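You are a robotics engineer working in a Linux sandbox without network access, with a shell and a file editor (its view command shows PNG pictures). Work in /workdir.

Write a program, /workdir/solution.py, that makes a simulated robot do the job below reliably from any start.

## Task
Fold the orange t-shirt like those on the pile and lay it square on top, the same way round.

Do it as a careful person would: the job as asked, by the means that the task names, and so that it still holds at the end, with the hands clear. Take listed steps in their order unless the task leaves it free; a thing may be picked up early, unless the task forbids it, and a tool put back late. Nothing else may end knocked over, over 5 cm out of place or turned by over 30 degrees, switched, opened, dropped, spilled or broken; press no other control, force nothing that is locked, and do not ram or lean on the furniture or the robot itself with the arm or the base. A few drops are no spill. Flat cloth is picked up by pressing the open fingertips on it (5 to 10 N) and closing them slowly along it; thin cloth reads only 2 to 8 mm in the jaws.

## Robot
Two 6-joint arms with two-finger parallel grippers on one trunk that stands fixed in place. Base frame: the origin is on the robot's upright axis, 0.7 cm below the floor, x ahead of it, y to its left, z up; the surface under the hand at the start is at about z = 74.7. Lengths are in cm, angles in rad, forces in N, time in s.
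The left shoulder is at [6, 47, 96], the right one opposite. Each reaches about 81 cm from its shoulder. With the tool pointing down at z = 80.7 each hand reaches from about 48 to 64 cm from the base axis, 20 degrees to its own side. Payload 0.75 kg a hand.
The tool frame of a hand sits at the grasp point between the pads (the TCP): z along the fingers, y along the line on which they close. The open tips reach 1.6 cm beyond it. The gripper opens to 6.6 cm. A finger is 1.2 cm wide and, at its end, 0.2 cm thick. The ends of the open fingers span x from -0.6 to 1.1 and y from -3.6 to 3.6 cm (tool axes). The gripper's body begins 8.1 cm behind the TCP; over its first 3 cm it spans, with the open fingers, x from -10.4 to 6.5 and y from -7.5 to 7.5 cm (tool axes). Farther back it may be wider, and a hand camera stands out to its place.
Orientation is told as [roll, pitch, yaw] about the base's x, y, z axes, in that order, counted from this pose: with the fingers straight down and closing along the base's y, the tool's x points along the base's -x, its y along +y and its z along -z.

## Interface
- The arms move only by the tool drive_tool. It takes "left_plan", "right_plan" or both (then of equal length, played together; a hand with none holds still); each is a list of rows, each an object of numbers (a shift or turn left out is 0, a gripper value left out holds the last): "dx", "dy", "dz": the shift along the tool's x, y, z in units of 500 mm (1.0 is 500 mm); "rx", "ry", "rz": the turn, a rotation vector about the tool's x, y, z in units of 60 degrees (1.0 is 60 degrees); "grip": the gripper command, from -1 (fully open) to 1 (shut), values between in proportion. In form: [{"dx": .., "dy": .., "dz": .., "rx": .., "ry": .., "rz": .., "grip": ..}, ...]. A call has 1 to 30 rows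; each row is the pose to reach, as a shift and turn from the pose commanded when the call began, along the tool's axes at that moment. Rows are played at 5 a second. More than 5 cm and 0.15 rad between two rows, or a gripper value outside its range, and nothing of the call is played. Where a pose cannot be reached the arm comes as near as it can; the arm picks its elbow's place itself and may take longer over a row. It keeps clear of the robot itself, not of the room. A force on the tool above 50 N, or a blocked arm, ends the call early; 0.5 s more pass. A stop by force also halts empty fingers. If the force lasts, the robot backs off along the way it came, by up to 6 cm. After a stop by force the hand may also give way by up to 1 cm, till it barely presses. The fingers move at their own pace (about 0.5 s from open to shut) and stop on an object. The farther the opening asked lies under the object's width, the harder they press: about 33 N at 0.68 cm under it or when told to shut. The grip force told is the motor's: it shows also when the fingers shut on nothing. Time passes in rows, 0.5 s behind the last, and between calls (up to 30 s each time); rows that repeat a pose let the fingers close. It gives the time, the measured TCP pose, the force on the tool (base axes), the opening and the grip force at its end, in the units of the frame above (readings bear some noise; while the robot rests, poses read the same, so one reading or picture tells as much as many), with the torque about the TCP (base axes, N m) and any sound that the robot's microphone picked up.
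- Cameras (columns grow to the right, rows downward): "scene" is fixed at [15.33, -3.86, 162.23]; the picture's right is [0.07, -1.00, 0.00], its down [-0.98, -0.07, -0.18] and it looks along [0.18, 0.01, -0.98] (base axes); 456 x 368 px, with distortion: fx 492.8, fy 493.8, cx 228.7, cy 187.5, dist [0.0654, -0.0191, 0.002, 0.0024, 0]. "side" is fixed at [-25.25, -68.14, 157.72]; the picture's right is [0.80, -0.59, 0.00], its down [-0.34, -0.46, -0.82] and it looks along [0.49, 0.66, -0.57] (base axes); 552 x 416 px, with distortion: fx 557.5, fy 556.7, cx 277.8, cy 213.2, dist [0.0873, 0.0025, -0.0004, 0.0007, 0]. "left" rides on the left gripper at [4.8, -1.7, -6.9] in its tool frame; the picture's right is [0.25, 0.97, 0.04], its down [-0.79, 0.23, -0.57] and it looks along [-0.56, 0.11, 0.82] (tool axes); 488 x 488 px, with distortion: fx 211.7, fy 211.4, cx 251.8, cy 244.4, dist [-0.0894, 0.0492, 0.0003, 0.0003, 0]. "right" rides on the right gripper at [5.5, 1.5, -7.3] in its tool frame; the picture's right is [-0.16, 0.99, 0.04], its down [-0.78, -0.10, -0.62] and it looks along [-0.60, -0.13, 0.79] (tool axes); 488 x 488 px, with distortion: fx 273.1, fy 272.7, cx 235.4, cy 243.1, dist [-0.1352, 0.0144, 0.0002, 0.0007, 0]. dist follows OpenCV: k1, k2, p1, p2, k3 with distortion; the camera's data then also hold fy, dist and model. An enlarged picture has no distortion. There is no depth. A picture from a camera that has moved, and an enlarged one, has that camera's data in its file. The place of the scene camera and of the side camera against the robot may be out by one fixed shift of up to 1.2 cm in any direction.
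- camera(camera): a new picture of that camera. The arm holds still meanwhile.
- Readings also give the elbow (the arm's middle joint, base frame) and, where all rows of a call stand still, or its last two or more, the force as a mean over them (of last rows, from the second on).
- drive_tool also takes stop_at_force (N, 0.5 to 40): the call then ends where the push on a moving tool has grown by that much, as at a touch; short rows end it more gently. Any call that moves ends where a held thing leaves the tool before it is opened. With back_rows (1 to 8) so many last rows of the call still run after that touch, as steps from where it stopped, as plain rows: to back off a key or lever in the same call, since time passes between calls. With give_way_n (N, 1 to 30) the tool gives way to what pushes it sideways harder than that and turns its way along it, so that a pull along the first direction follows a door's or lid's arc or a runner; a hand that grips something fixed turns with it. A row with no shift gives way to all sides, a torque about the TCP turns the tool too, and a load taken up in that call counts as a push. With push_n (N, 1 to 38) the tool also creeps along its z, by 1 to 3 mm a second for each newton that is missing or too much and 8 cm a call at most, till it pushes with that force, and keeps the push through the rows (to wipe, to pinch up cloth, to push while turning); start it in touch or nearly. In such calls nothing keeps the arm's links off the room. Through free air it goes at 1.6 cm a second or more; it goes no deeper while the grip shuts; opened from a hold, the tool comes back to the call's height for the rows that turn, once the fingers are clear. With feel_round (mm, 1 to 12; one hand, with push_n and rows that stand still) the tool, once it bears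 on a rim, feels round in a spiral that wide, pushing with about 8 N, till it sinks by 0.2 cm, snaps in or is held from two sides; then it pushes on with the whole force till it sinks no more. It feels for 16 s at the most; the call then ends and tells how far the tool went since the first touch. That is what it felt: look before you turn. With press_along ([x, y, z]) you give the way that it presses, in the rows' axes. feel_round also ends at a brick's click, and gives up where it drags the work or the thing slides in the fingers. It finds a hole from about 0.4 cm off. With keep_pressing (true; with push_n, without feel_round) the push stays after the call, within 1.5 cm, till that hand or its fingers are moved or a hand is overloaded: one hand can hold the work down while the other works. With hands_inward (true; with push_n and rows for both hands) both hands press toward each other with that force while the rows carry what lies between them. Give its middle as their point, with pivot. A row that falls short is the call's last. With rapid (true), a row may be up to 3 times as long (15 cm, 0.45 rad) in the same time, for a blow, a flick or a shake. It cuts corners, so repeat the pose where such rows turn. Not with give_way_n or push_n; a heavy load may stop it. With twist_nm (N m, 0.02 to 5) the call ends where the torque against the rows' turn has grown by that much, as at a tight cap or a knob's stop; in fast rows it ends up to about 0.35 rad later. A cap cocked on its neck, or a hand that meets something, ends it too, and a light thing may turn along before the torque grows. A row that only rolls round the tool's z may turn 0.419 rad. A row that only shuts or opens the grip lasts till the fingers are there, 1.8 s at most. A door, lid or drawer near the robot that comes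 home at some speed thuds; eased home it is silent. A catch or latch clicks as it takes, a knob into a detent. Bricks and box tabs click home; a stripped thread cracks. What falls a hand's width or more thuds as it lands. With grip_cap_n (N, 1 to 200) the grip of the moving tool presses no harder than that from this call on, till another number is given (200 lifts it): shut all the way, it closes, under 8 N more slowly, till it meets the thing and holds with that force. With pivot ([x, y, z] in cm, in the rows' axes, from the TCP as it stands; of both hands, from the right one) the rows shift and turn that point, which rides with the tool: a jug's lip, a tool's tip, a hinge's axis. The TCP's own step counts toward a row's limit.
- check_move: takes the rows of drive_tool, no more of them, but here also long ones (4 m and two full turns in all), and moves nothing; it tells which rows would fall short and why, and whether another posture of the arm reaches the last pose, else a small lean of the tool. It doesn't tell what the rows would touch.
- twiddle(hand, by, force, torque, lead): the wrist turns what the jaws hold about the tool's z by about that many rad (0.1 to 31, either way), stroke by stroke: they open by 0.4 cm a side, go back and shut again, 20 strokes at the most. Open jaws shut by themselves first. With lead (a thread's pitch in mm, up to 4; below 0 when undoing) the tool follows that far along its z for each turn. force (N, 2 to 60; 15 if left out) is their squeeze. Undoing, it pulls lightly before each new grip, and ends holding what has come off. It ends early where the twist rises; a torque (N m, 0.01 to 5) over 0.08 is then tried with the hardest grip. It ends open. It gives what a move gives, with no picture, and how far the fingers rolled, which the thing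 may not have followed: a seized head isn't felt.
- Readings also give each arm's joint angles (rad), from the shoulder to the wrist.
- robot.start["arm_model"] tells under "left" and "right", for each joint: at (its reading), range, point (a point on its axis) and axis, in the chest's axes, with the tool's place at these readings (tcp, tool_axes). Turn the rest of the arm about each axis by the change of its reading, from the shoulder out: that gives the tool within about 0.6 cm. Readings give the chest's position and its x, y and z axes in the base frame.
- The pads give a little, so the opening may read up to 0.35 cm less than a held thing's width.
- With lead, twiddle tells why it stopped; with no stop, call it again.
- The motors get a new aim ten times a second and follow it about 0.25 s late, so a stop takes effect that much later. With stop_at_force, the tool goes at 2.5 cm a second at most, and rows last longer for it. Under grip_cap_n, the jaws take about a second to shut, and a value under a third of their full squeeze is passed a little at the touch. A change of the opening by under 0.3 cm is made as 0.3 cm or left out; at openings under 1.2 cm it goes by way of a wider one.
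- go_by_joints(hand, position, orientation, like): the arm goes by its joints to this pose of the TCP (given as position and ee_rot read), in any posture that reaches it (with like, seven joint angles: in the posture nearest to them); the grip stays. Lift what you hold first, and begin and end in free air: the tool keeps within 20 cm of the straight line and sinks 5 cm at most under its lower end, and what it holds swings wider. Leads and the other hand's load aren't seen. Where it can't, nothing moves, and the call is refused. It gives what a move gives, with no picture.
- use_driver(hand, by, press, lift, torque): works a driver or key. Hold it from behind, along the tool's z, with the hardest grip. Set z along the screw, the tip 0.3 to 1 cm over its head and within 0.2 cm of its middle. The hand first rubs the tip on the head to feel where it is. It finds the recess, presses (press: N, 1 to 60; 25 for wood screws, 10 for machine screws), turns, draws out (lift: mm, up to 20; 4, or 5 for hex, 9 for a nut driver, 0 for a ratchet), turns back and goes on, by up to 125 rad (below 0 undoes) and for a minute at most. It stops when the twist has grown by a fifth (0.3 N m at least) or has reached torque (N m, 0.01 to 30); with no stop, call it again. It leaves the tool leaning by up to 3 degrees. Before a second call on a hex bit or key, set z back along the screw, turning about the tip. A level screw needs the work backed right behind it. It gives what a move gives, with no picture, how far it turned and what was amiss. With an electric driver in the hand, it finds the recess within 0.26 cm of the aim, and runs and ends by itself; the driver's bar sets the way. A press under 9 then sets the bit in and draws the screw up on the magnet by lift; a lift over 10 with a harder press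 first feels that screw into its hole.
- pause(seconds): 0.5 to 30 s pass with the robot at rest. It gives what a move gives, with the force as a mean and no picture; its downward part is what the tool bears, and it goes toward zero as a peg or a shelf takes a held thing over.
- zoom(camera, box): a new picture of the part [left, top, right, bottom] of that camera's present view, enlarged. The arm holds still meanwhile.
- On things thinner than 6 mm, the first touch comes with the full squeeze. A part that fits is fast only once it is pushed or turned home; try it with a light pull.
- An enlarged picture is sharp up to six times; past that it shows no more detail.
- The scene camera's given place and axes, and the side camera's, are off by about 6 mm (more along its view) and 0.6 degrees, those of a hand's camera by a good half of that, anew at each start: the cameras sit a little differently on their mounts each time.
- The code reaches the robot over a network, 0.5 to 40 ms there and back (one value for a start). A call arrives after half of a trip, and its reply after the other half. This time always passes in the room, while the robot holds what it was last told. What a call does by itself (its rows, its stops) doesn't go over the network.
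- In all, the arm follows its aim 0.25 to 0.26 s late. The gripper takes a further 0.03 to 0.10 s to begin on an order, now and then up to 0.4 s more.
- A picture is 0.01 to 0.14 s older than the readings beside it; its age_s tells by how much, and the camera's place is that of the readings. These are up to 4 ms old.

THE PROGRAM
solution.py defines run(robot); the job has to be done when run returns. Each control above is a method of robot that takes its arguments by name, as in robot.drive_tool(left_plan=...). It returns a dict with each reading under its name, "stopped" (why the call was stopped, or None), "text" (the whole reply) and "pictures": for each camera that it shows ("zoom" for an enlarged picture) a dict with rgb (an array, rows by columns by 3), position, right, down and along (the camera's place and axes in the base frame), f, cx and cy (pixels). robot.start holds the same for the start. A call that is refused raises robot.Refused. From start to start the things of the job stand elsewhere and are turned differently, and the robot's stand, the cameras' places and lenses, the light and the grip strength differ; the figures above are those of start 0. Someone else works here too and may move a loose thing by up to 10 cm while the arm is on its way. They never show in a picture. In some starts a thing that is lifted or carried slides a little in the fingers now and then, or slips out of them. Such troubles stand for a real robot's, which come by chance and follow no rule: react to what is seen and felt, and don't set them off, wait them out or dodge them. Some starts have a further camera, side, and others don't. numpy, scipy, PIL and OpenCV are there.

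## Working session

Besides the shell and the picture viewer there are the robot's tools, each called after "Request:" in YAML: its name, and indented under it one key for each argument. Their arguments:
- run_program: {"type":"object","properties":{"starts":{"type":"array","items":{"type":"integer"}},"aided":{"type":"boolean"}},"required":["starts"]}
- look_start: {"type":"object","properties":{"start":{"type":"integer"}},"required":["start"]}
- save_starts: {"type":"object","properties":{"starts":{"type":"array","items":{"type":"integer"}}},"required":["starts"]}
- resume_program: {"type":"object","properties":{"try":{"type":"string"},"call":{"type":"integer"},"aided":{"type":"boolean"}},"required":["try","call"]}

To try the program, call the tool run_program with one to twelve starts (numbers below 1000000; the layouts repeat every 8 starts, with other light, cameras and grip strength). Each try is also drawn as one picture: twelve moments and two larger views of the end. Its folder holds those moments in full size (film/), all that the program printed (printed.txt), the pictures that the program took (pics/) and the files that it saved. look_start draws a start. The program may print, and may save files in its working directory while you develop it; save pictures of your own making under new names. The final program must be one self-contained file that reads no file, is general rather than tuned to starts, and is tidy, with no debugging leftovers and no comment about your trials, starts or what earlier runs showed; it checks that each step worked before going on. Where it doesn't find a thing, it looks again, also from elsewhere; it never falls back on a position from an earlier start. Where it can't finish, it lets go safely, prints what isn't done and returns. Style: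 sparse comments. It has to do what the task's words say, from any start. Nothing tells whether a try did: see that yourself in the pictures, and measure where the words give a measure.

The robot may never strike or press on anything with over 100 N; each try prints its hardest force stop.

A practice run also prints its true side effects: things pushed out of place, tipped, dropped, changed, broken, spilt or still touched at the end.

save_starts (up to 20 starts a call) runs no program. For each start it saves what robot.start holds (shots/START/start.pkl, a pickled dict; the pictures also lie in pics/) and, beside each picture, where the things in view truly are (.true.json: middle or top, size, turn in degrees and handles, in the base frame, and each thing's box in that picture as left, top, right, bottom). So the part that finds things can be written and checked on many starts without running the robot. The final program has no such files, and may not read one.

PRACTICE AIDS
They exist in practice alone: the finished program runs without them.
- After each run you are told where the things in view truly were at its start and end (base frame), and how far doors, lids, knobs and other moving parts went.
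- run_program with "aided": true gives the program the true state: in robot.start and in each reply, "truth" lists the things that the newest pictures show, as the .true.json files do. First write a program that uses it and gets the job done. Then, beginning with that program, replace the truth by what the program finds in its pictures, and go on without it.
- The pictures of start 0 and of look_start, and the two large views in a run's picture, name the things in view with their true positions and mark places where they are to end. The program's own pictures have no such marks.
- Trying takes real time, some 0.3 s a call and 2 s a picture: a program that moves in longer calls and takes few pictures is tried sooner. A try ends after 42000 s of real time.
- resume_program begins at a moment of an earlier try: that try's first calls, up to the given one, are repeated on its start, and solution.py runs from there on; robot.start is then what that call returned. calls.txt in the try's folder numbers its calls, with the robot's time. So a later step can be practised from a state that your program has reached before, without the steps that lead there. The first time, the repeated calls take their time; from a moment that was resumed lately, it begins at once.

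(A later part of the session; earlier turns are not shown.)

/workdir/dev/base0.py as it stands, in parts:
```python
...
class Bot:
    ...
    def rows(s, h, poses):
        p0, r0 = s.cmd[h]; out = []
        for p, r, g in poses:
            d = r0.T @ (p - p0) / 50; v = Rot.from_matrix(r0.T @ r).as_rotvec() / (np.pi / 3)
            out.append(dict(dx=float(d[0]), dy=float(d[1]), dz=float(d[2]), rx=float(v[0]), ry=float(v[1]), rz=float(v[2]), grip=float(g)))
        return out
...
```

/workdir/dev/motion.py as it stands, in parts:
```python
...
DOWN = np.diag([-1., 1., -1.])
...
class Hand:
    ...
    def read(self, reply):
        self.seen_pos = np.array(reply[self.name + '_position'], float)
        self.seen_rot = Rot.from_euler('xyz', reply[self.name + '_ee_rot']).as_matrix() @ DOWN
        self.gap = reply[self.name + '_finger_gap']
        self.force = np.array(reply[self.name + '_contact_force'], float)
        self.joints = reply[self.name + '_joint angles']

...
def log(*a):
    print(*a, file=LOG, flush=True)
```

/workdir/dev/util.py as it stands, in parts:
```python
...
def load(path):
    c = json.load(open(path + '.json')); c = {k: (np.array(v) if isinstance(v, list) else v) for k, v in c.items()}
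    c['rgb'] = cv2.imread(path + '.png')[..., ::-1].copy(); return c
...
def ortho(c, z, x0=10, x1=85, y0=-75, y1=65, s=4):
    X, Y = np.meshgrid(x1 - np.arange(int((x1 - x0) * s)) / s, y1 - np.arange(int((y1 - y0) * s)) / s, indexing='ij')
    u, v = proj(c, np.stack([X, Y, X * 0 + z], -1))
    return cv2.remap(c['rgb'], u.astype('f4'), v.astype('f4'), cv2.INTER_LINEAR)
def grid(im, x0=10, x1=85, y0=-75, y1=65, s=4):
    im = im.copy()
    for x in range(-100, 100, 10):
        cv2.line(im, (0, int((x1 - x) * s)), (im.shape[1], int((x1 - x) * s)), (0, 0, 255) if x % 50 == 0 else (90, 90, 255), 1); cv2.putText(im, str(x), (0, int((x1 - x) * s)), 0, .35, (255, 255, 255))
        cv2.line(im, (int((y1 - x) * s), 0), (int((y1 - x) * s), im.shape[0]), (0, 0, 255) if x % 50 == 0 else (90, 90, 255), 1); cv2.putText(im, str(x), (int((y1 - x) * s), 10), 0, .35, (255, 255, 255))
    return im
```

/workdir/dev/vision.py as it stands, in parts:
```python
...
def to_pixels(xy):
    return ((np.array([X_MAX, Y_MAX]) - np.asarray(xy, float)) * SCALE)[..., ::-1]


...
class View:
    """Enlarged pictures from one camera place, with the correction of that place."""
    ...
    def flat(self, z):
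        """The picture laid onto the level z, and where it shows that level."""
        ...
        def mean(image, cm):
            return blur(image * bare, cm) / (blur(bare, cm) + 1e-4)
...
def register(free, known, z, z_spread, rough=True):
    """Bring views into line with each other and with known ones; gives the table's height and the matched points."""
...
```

```bash
cd /workdir && sed -n '/^# ----/,$p' solution.py | head -150; echo ------; tail -n +150 runs/005_start0/solution.py; ls runs/005_start0 runs/005_start0/pics
```

```text
------

    @staticmethod
    def smooth(poses):
        return all(Rot.from_matrix(a[1].T @ b[1]).magnitude() < .147 for a, b in zip(poses, poses[1:]))

    def jump(self, hand, pos, rot):
        angles = Rot.from_matrix(rot @ DOWN.T).as_euler('xyz')
        self.note(self.robot.go_by_joints(hand=hand.name, position=[float(v) for v in pos], orientation=[float(v) for v in angles]))
        hand.pos, hand.rot = np.array(pos, float), rot
        log('  jump', hand.name, self.last['clock'], hand.seen_pos, hand.joints, self.last['stopped'])


LOG = open('log.txt', 'w')
def log(*a):
    print(*a, file=LOG, flush=True)
def run(robot):
    rig = Rig(robot); L, R = rig.hands; shots = []
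    T0 = time.time()
    def tee():
        for c in ('scene', 'side', 'left', 'right'):
            r = robot.camera(camera=c)
            t = [t for t in r['truth'] if t['name'].startswith('orange')]
            if t: log('truth', t[0]['own_corners'], t[0]['neck'], t[0]['lies_open']); return t[0]
    t = tee(); zt = min(c[2] for c in t['own_corners']) - 0.1; hx, hy = t['centre'][:2]
    var = int(round(robot.start['pictures']['left']['f'] * 10)) % 2
    log('variant', var)
    def park(h): rig.jump(h, [30, 45 * h.side, 112], DOWN)
    def view(tag):
        for h, p in ((L, np.array([42., 13, 124])), (R, np.array([42., -15, 124]))):
            a = h.outward(p)
            rot = h.leaned(p, turn((a + h.side * 2.75) * UP) @ DOWN, .68)
            park(h); rig.jump(h, p, rot)
            for g in (OPEN, SHUT):
                rig.move({h: [(None, None, g)]}, rest=1)
                shots.append((tag, h.name, g, robot.camera(camera=h.name)['pictures'][h.name], rig.last[h.name + '_position']))
            rig.move({h: [(None, None, OPEN)]})
            park(h)
        r = robot.camera(camera='scene'); shots.append((tag, 'scene', 0, r['pictures']['scene'], r['truth']))
        pickle.dump(shots, open('shots.pkl', 'wb'))
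    def pinch(goals):
        rots = {}
        for h, (xy, closing) in goals.items():
            p = at(xy, zt + TIP); rot = None
            for d in (0, .3, -.3, .6, -.6, .9, -.9, 1.2, -1.2, 1.57):
                rot = h.level(p, h.yaw_for(p, closing + d))
                if rot is not None: break
            log('pinch', h.name, np.round(xy, 1), round(closing, 2), d, rot is not None)
            rots[h] = rot
        tip = {h: at(goals[h][0], zt) - TIP * rots[h][:, 2] for h in goals}
        rig.move({h: [(tip[h] + 14 * UP, rots[h], OPEN), (tip[h] + 1.2 * UP, rots[h])] for h in goals})
        z0 = {h: h.seen_pos for h in goals}
        rig.play({h: [(h.pos, h.rot, g) for g in [OPEN] * 2 + list(np.linspace(OPEN, SHUT, 7)[1:]) + [SHUT]] for h in goals}, push_n=7)
        for h in goals: h.pos = h.pos + h.rot[:, 2] * ((h.seen_pos - z0[h]) @ h.rot[:, 2] + .2)
    def upright(h):
        return turn(heading(-h.rot[:2, 0]) * UP) @ DOWN if abs(h.rot[2, 0]) < .9 else h.rot
    park(L); park(R)
    view('start')
    # heap
    c = np.array([hx, hy, zt + 4]); rot = L.reaching(c, turn(L.outward(c) * UP) @ DOWN); base = turn(L.outward(c) * UP) @ DOWN
    rig.move({L: [(c + 14 * UP, L.reaching(c + 14 * UP, base)), (c, rot), (c, rot, SHUT), (c, rot, SHUT)]})
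    top = np.array([42., -2, zt + 60])
    rig.move({L: [(c + 25 * UP, L.reaching(c + 25 * UP, base)), (top, L.reaching(top, base))]}, rest=2)
    t = tee(); robot.camera(camera='side')
    k = int(np.argmin([c[2] for c in t['own_corners']])); length = top[2] - t['own_corners'][k][2]; log('lowest', k, length)
    a = at(top, zt + length + 1); b = np.array([42, 30, zt + length - 27]); e = np.array([42, 32, zt + 10])
    rig.move({L: [(a, L.reaching(a, base)), (b, L.reaching(b, base)), (e, base), (e, base, OPEN), (e, base), (e, base), (e + 15 * UP, base)]})
    view('first'); t = tee()
    tip = np.array(t['own_corners'][k][:2]); d = unit(np.array(t['centre'][:2]) - tip)
    pinch({L: (tip + 2 * d, heading(d) + var * np.pi / 2)})
    base = upright(L); c = L.pos; top = np.array([42., -2, zt + 64])
    rig.move({L: [(c + 25 * UP, L.reaching(c + 25 * UP, base)), (top, L.reaching(top, base))]}, rest=2)
    t = tee(); robot.camera(camera='side')
    k2 = int(np.argmin([c[2] for c in t['own_corners']])); length = L.seen_pos[2] - t['own_corners'][k2][2]; log('lowest', k2, length)
    b = np.array([42, 25, zt + length - 22])
    rig.move({L: [(b, L.reaching(b, base))]})
    t = tee(); robot.camera(camera='side')
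    tip = np.array(t['own_corners'][k2][:2]); d = unit(b[:2] - tip)
    pinch({R: (tip + 2 * d, heading(d) + var * np.pi / 2)})
    bases = {L: base, R: upright(R)}
    span = length - 4; yc = hy + 9
    def both(x, z, s=span): return {h: (np.array([x, yc + h.side * s / 2, zt + z]), h.reaching(np.array([x, yc + h.side * s / 2, zt + z]), bases[h])) for h in (L, R)}
    def legs(*ls): return {h: [l[h] for l in ls] for h in (L, R)}
    rig.move(legs({L: (None, None), R: (R.pos + 15 * UP, R.reaching(R.pos + 15 * UP, bases[R]))}, both(hx + 12, 36)), rest=2)
    tee(); robot.camera(camera='side')
    rig.move(legs(both(hx + 16, 30), both(hx - 4, 10), both(hx - 12, 3.5)))
    rig.move({h: [(None, None, OPEN), (None, None), (None, None), (h.pos + 18 * UP, h.reaching(h.pos + 18 * UP, h.rot))] for h in (L, R)})
    view('diag'); t = tee()
    log('real', time.time() - T0)
runs/005_start0:
calls.txt
film
film.png
log.txt
pics
printed.txt
shots.pkl
solution.py

runs/005_start0/pics:
000_left.json
000_left.png
000_right.json
000_right.png
000_scene.json
000_scene.png
000_side.json
000_side.png
001_scene.json
001_scene.png
008_left.json
008_left.png
010_left.json
010_left.png
017_right.json
017_right.png
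020_right.json
020_right.png
023_scene.json
023_scene.png
027_scene.json
027_scene.png
028_side.json
028_side.png
034_left.json
034_left.png
037_left.json
037_left.png
044_right.json
044_right.png
046_right.json
046_right.png
050_scene.json
050_scene.png
051_scene.json
051_scene.png
056_scene.json
056_scene.png
057_side.json
057_side.png
059_scene.json
059_scene.png
060_side.json
060_side.png
065_scene.json
065_scene.png
066_side.json
066_side.png
074_left.json
074_left.png
076_left.json
076_left.png
083_right.json
083_right.png
085_right.json
085_right.png
089_scene.json
089_scene.png
090_scene.json
090_scene.png
```

View /workdir/runs/005_start0/film.png

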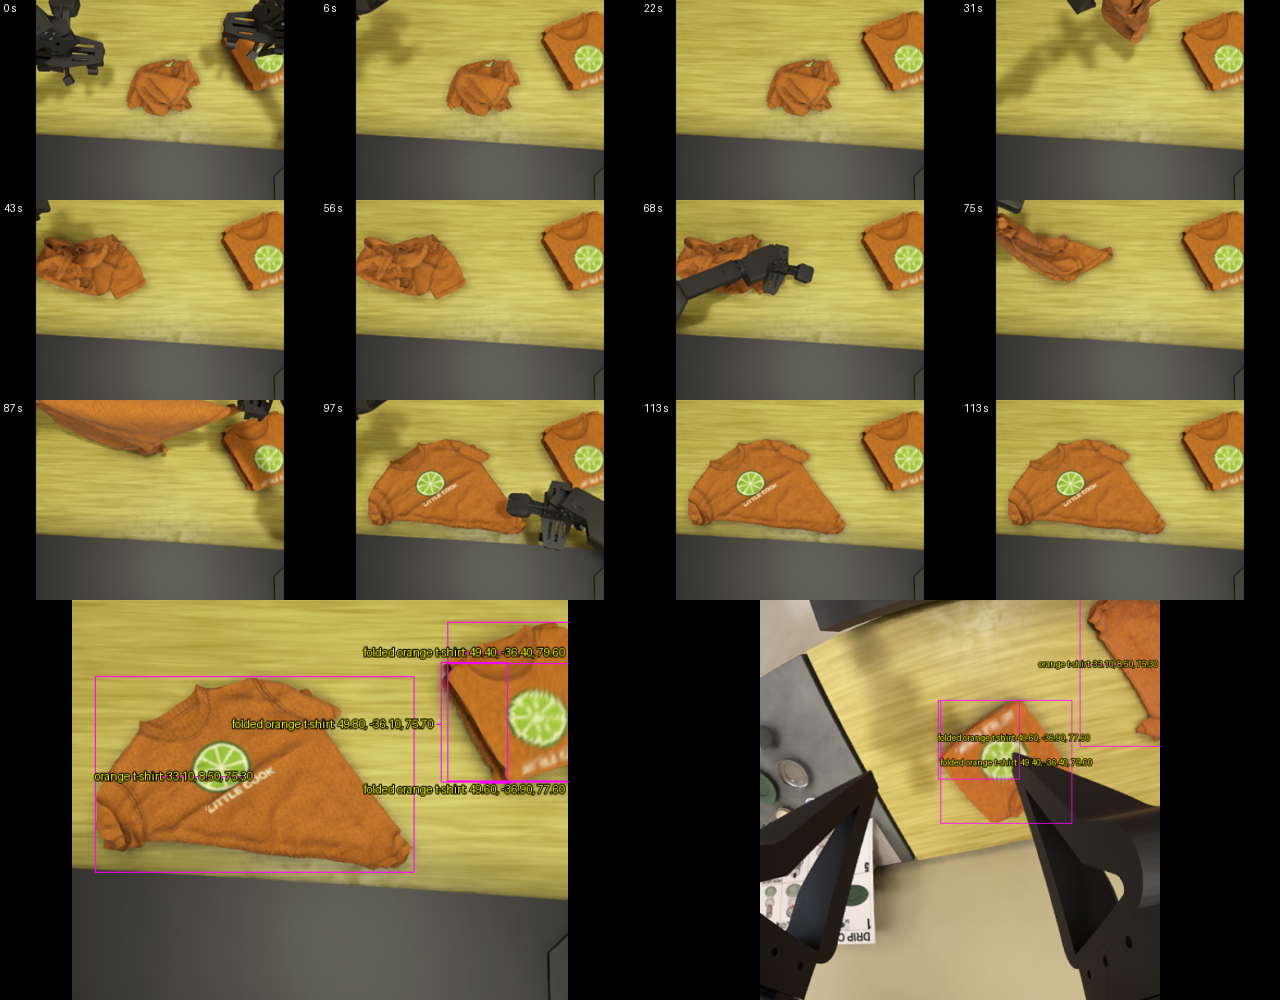

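```bash
cd /workdir && cat start0/pics/000_scene.true.json 2>/dev/null | head -50; ls start0/pics shots/0 shots/0/pics; python3 -c "
import pickle
s=pickle.load(open('shots/0/start.pkl','rb'))
print(s.keys()); print(s['text'])
"; cat shots/0/pics/000_side.true.json
```

```text
shots/0:
pics
start.pkl

shots/0/pics:
000_left.json
000_left.png
000_left.true.json
000_right.json
000_right.png
000_right.true.json
000_scene.json
000_scene.png
000_scene.true.json
000_side.json
000_side.png
000_side.true.json

start0/pics:
000_left.json
000_left.png
000_right.json
000_right.png
000_scene.json
000_scene.png
000_side.json
000_side.png
dict_keys(['stopped', 'text', 'clock', 'left_position', 'left_ee_rot', 'left_contact_force', 'left_torque', 'left_finger_gap', 'left_finger_force', 'left_joint angles', 'left_elbow', 'right_position', 'right_ee_rot', 'right_contact_force', 'right_torque', 'right_finger_gap', 'right_finger_force', 'right_joint angles', 'right_elbow', 'chest position', 'chest axes', 'pictures', 'arm_model'])
clock: 0.0
left_position: [32.09, 15.02, 103.8]
left_ee_rot: [0.018, 0.014, -0.002]
left_contact_force: [-0.4, 0.0, 0.7]
left_torque: [0.01, 0.01, -0.01]
left_finger_gap: 6.61
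left_finger_force: 0.1
left_joint angles: [0.887, 0.199, 0.0, 1.389, 0.0, 1.578, 0.885]
left_elbow: [13.38, 37.9, 124.21]
right_position: [39.84, -22.94, 102.87]
right_ee_rot: [-0.014, 0.017, 0.004]
right_contact_force: [0.5, -0.5, 0.5]
right_torque: [-0.03, 0.02, 0.0]
right_finger_gap: 6.61
right_finger_force: 0.0
right_joint angles: [0.62, 0.208, 0.0, 1.407, 0.0, 1.55, 0.614]
right_elbow: [15.8, -39.99, 124.1]
chest position: [0.02, 0.0, 96.0]
chest axes: [[1.0, 0.0, 0.0], [0.0, 1.0, 0.0], [0.0, 0.0, 1.0]]
{"time_s": 0.0, "things": [{"name": "orange t-shirt", "centre": [36.0, -4.8, 77.7], "corners": [[29.8, -14.2, 75.1], [40.2, -15.7, 75.6], [42.5, 3.0, 74.8], [28.3, 6.5, 76.4]], "top_z": 84.2, "own_corners": [[29.8, -14.2, 75.1], [33.1, -11.2, 75.5], [38.4, -14.7, 74.8], [31.3, 5.5, 74.8]], "lies_open": 0.2, "neck": [42.5, -12.8, 74.9], "box": [269, 257, 385, 341]}, {"name": "folded orange t-shirt", "centre": [49.4, -36.4, 79.6], "corners": [[36.4, -32.2, 80.6], [44.8, -49.2, 80.6], [62.5, -40.8, 80.6], [56.5, -23.2, 79.8]], "top_z": 80.7, "box": [434, 297, 566, 416]}, {"name": "folded orange t-shirt", "centre": [49.6, -36.9, 77.6], "corners": [[36.5, -33.0, 78.6], [45.3, -49.8, 78.5], [62.8, -41.2, 78.5], [56.4, -23.6, 78.0]], "top_z": 78.7, "box": [438, 373, 567, 425]}, {"name": "folded orange t-shirt", "centre": [49.8, -36.1, 75.7], "corners": [[37.0, -31.6, 76.6], [44.9, -48.8, 76.5], [62.7, -40.9, 76.6], [57.1, -23.2, 76.1]], "top_z": 76.7, "box": [431, 343, 545, 429]}]}
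```

```bash
cd /workdir && cat > dev/t_tpl.py <<'E'
import sys,glob; sys.path.insert(0,'/workdir/dev')
from util import *
ims=[]
for k in [0,1,2,3,4,5,7]:
    f=sorted(glob.glob(f'/workdir/runs/005_start{k}/pics/*_scene.png'))[-1][:-4]
    c=load(f); z=[74.7,74.7,73.7,74,73.9,73.8,73.3,73.2][k]
    im=ortho(c,z+.4,15,70,-35,45,7); 
    print(k,[l for l in open(f'/workdir/runs/005_start{k}/log.txt') if l.startswith('truth')][-1])
    ims.append(grid(im,15,70,-35,45,7))
ims.append(ims[0]*0); ims.append(ims[0]*0)
cv2.imwrite('/workdir/m.png',np.vstack([np.hstack(ims[i:i+3]) for i in (0,3,6)])[...,::-1])
E
python3 dev/t_tpl.py
```

```text
0 truth [[38.1, 0.9, 74.9], [24.0, -18.6, 75.1], [49.7, 0.8, 74.8], [23.1, 27.2, 77.0]] [45.5, 22.5, 74.9] 0.61

1 truth [[46.7, 5.8, 74.9], [32.1, -13.7, 74.9], [56.0, -7.6, 76.5], [29.6, 33.5, 75.7]] [49.3, 17.3, 75.8] 0.59

2 truth [[56.0, 15.4, 73.9], [35.5, -7.0, 73.9], [62.9, 13.2, 73.8], [33.9, 41.2, 75.5]] [56.4, 37.2, 73.9] 0.59

3 truth [[49.1, 0.8, 74.4], [31.3, -20.0, 76.3], [39.5, -23.2, 75.7], [16.6, -4.4, 74.9]] [40.3, -6.1, 77.7] 0.3

4 truth [[51.0, -4.4, 74.7], [34.5, -25.3, 75.8], [47.5, -25.5, 74.3], [26.0, -14.2, 74.0]] [40.2, -1.8, 74.1] 0.3

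5 truth [[48.9, 18.8, 74.0], [34.4, -3.8, 75.3], [56.8, 14.2, 73.9], [34.2, 38.7, 77.8]] [50.3, 36.3, 74.0] 0.52

7 truth [[21.1, 1.0, 73.3], [40.0, 16.3, 73.5], [25.8, -14.5, 73.3], [26.1, -7.3, 73.3]] [30.5, -18.4, 73.3] 0.32
```

View /workdir/m.png

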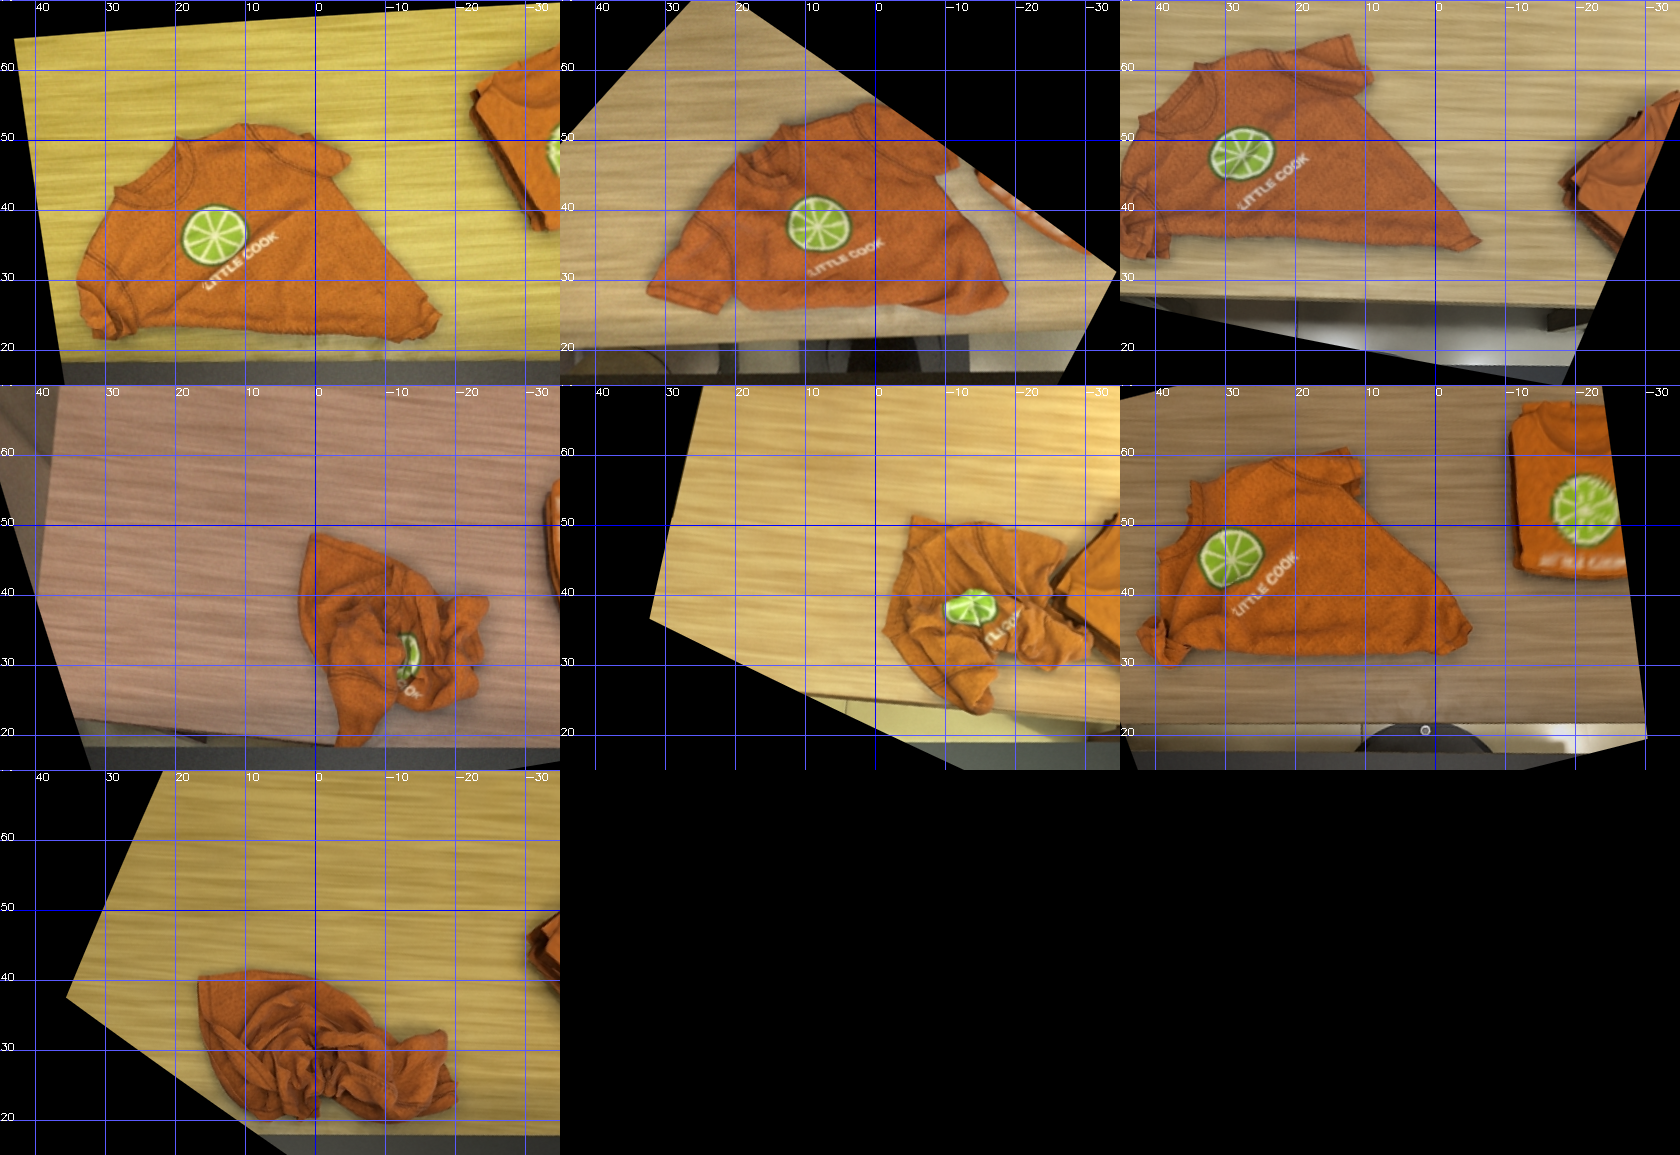

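```bash
cd /workdir && python3 - <<'E'
import json,glob,numpy as np,cv2,pickle
np.set_printoptions(precision=1,suppress=True)
for k in range(16):
    T={}
    for f in glob.glob(f'shots/{k}/pics/*.true.json'):
        for t in json.load(open(f))['things']: T[(t['name'],tuple(t['centre']))]=t
    P=sorted([t for t in T.values() if 'folded' in t['name']],key=lambda t:-t['top_z'])
    C=np.array(P[0]['corners']); print(k,len(P),np.linalg.norm(C[:,:2]-np.roll(C[:,:2],1,0),axis=1),C[:,2],[t['name'] for t in T.values() if 't-shirt' not in t['name']])
s=pickle.load(open('shots/0/start.pkl','rb')); print(s['arm_model']['right'])
ims=[]
for k in range(8):
    fs=glob.glob(f'shots/{k}/pics/000_side.png') or glob.glob(f'shots/{k+8}/pics/000_side.png') or glob.glob(f'shots/{k}/pics/000_left.png')
    ims.append(cv2.resize(cv2.imread(fs[0]),(480,380)))
cv2.imwrite('m.png',np.vstack([np.hstack(ims[:4]),np.hstack(ims[4:])]))
E
```

```text
0 3 [22.  19.  19.6 18.6] [80.6 80.6 80.6 79.8] []
1 3 [18.9 19.5 18.8 22. ] [80.6 80.6 79.9 80.7] []
2 3 [22.  19.  19.5 18.7] [79.7 79.6 79.6 78.9] []
3 3 [19.  19.6 18.7 22.1] [79.9 79.8 79.1 79.9] []
4 3 [22.1 18.9 19.6 18.7] [79.9 79.8 79.8 79.1] []
5 3 [22.  18.9 19.6 18.7] [79.8 79.7 79.7 79. ] []Traceback (most recent call last):
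  File "<stdin>", line 8, in <module>
IndexError: list index out of range
```

View /workdir/m.png

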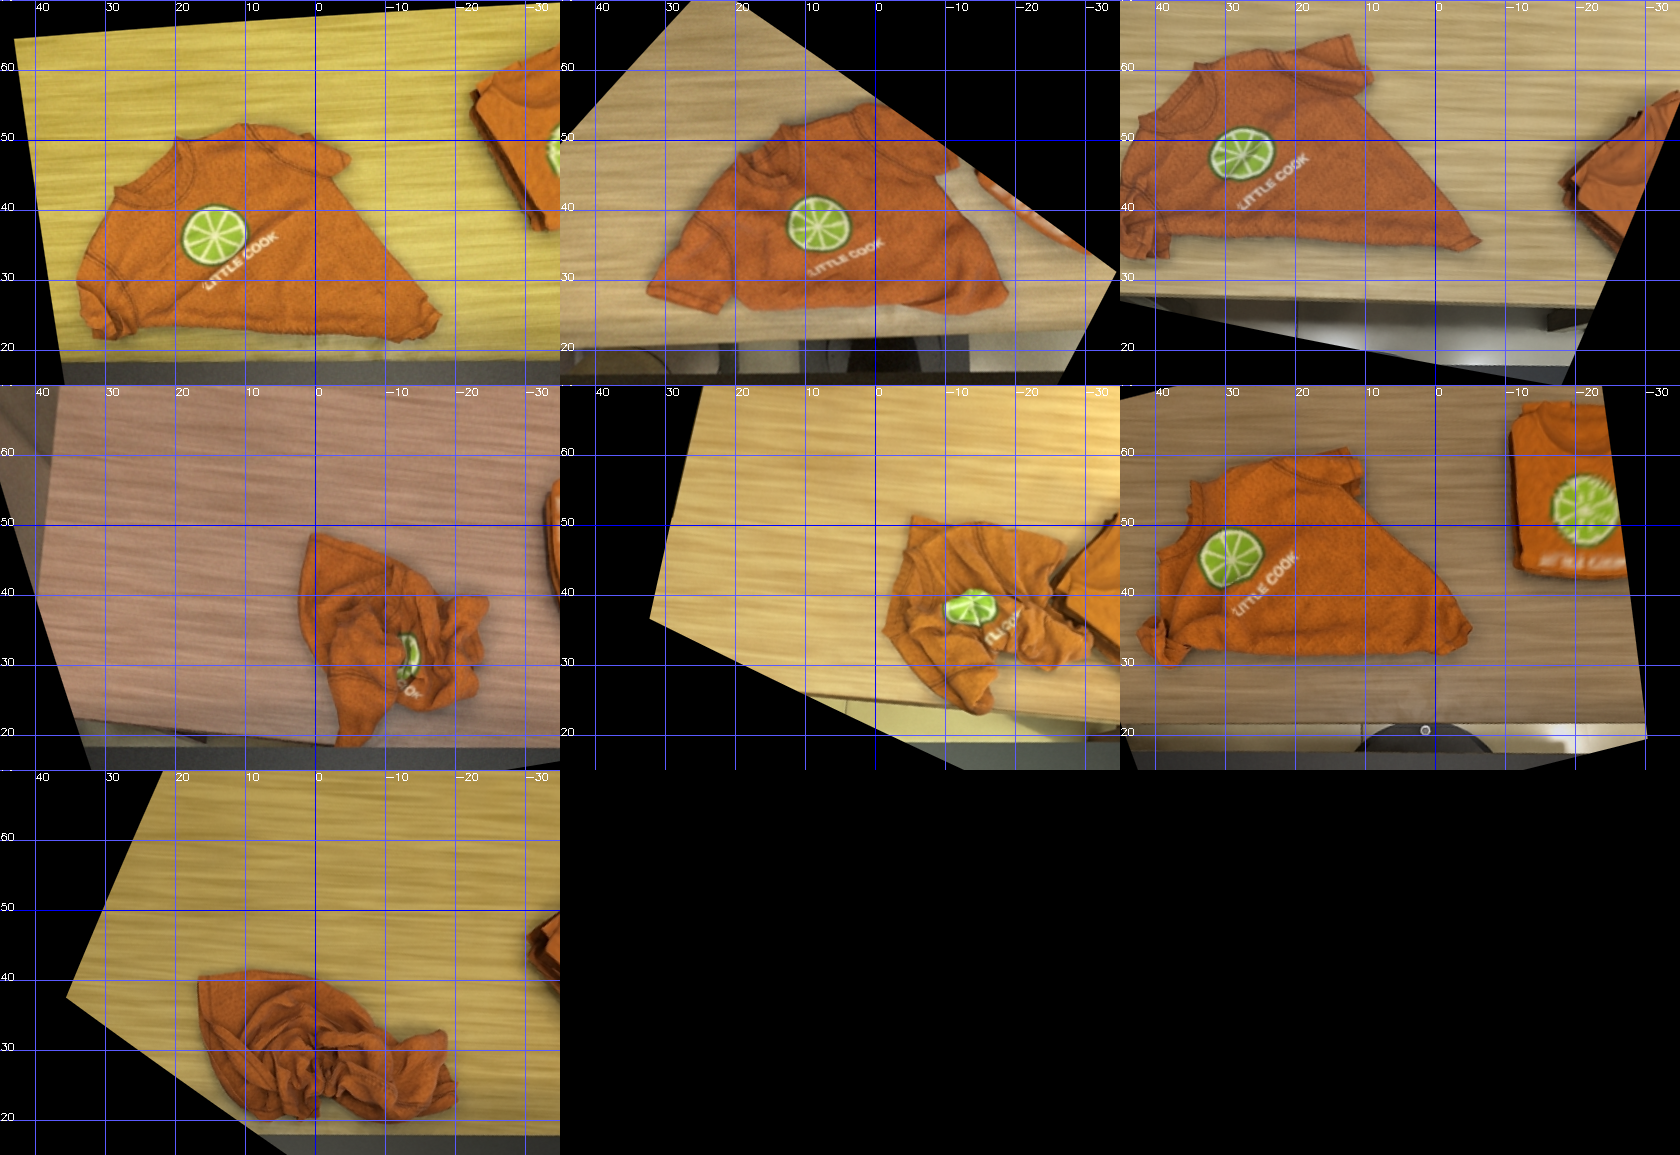

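```bash
cd /workdir && python3 - <<'E'
import json,glob,numpy as np,cv2,pickle
s=pickle.load(open('shots/0/start.pkl','rb')); print(s['arm_model']['right'])
ims=[]
for k in range(8):
    fs=glob.glob(f'shots/{k}/pics/000_side.png') or glob.glob(f'shots/{k+8}/pics/000_side.png') or glob.glob(f'shots/{k}/pics/000_left.png')
    ims.append(cv2.resize(cv2.imread(fs[0]),(480,380)))
cv2.imwrite('m.png',np.vstack([np.hstack(ims[:4]),np.hstack(ims[4:])]))
E
```

```text
{'at': [0.61872, 0.207, 0.0, 1.40708, -0.00052, 1.55055, 0.61505], 'range': [[-3.05433, 3.05433], [-1.81514, 1.22173], [0.0, 0.0], [0.03491, 3.10669], [-3.05433, 3.05433], [-1.8326, 2.19911], [-3.05433, 3.05433]], 'point': [[6.0, -47.0, -4.81], [6.0, -47.0, 0.0], [6.0, -47.0, 0.0], [15.77, -40.04, 28.14], [32.05, -28.45, 27.27], [40.19, -22.66, 26.84], [39.99, -22.81, 16.37]], 'axis': [[0.0, 0.0, 1.0], [-0.58, 0.8146, 0.0], [0.0, 0.0, 0.0], [-0.58, 0.8146, 0.0], [0.8139, 0.5795, -0.0432], [-0.58, 0.8146, -0.0006], [-0.0184, -0.0139, -0.9997]], 'slides': [False, False, False, False, False, False, False], 'tcp': [39.83, -22.94, 6.87], 'tool_axes': [[-0.9998, -0.0028, 0.0177], [-0.0031, 0.9999, -0.0138], [-0.0176, -0.0139, -0.9997]]}
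```

View /workdir/m.png

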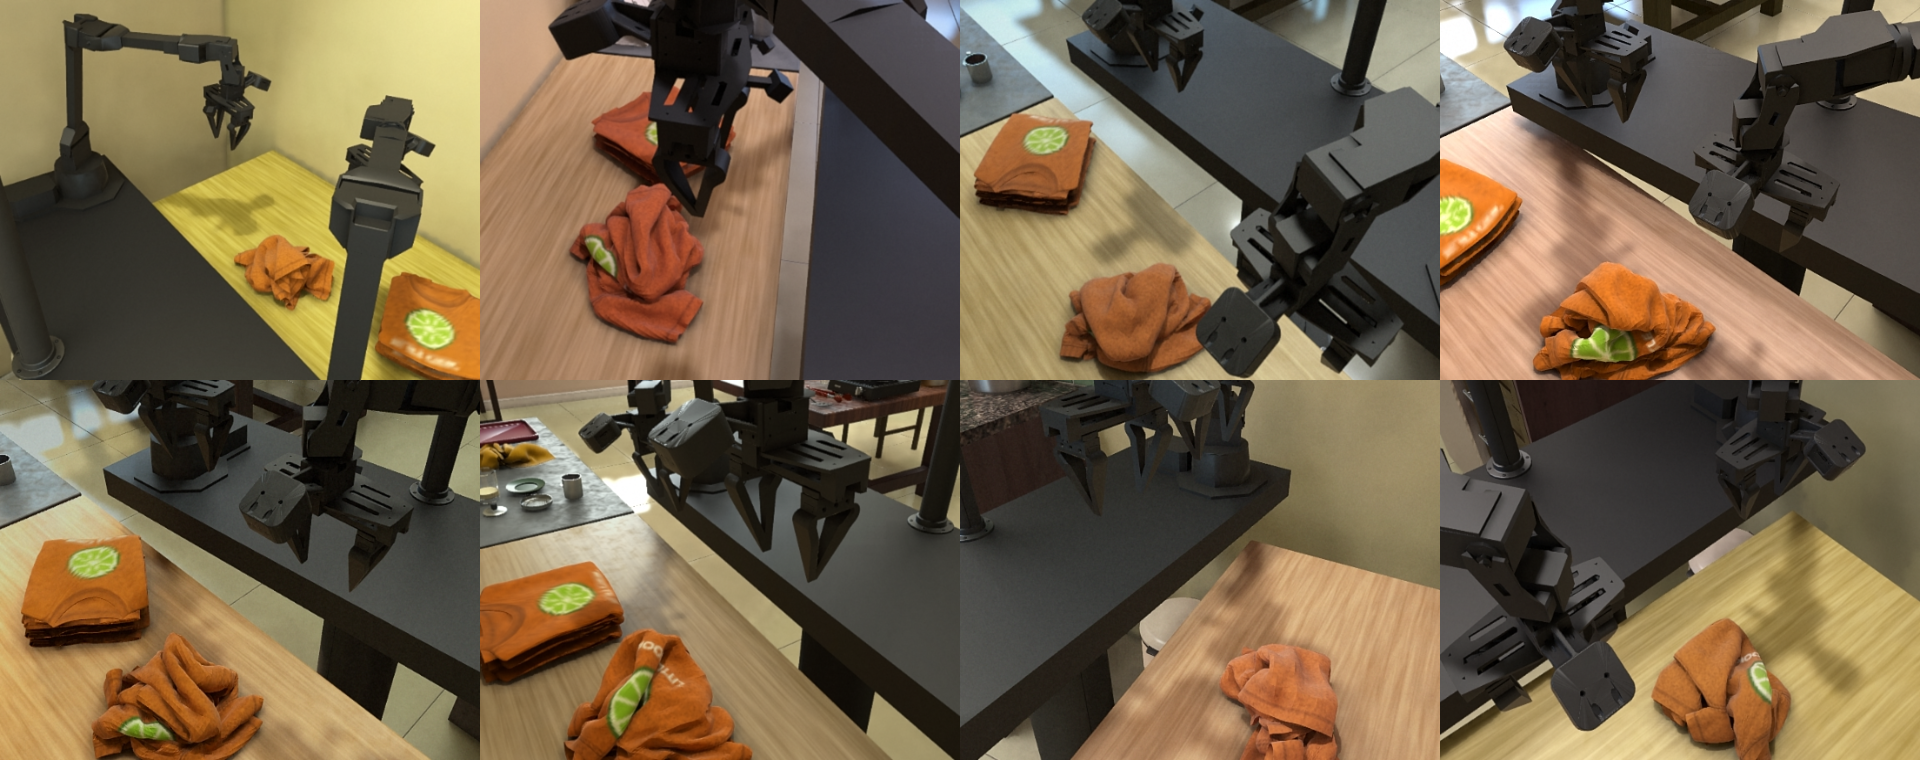

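```bash
cd /workdir && cat > dev/t_cache.py <<'E'
import os,sys; os.chdir('/tmp')
exec(open('/workdir/dev/motion.py').read()); exec(open('/workdir/dev/vision.py').read())
def mk(s):
    tool=None
    if s['cam'] in('left','right'): tool=(np.array(s['read'][s['cam']+'_position']),Rot.from_euler('xyz',s['read'][s['cam']+'_ee_rot']).as_matrix()@DOWN)
    return View(s['zooms'],tool)
out={}
for i in [1,2,4,5,8,10,11,12,14,15]:
    S=pickle.load(open(f'/workdir/runs/006_start{i}/shots.pkl','rb'))
    V=[mk(s) for s in S[:5]]
    z,links=register(V,[],74.7,2)
    touch=[s['read'][s['cam']+'_position'][2]-1.6 for s in S if s['tag']=='touch' and s['cam']!='scene']
    z,links=register(V,[],np.mean(touch),.1,rough=False)
    T={o['centre'][2]:o for s in S for o in s['truth']}
    out[i]=dict(z=z,views=[(v.tiles,v.tool,v.error) for v in V],pts=np.concatenate([l[2][:,0] for l in links]),truth=list(T.values()))
pickle.dump(out,open('/workdir/dev/cache.pkl','wb'))
E
python3 dev/t_cache.py && cat > dev/t_col.py <<'E'
import os,sys; os.chdir('/tmp')
exec(open('/workdir/dev/motion.py').read()); exec(open('/workdir/dev/vision.py').read())
D=pickle.load(open('/workdir/dev/cache.pkl','rb')); rows=[]
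for i in [1,2,4,8,11,14]:
    d=D[i]; row=[]
    for k,(tiles,tool,e) in enumerate(d['views']):
        v=View(tiles,tool); v.error=e; rgb,seen=v.flat(d['z']); im=rgb.clip(0,255).astype('u1')
        if k==4:
            for p in d['pts']: cv2.circle(im,tuple(to_pixels(p).astype(int).tolist()),2,(0,0,255),-1)
        row.append(cv2.resize(im,None,fx=.56,fy=.56,interpolation=cv2.INTER_AREA))
    rows.append(np.hstack(row))
cv2.imwrite('/workdir/m.png',np.vstack(rows)[...,::-1])
E
python3 dev/t_col.py
```

```text
(no output)
```

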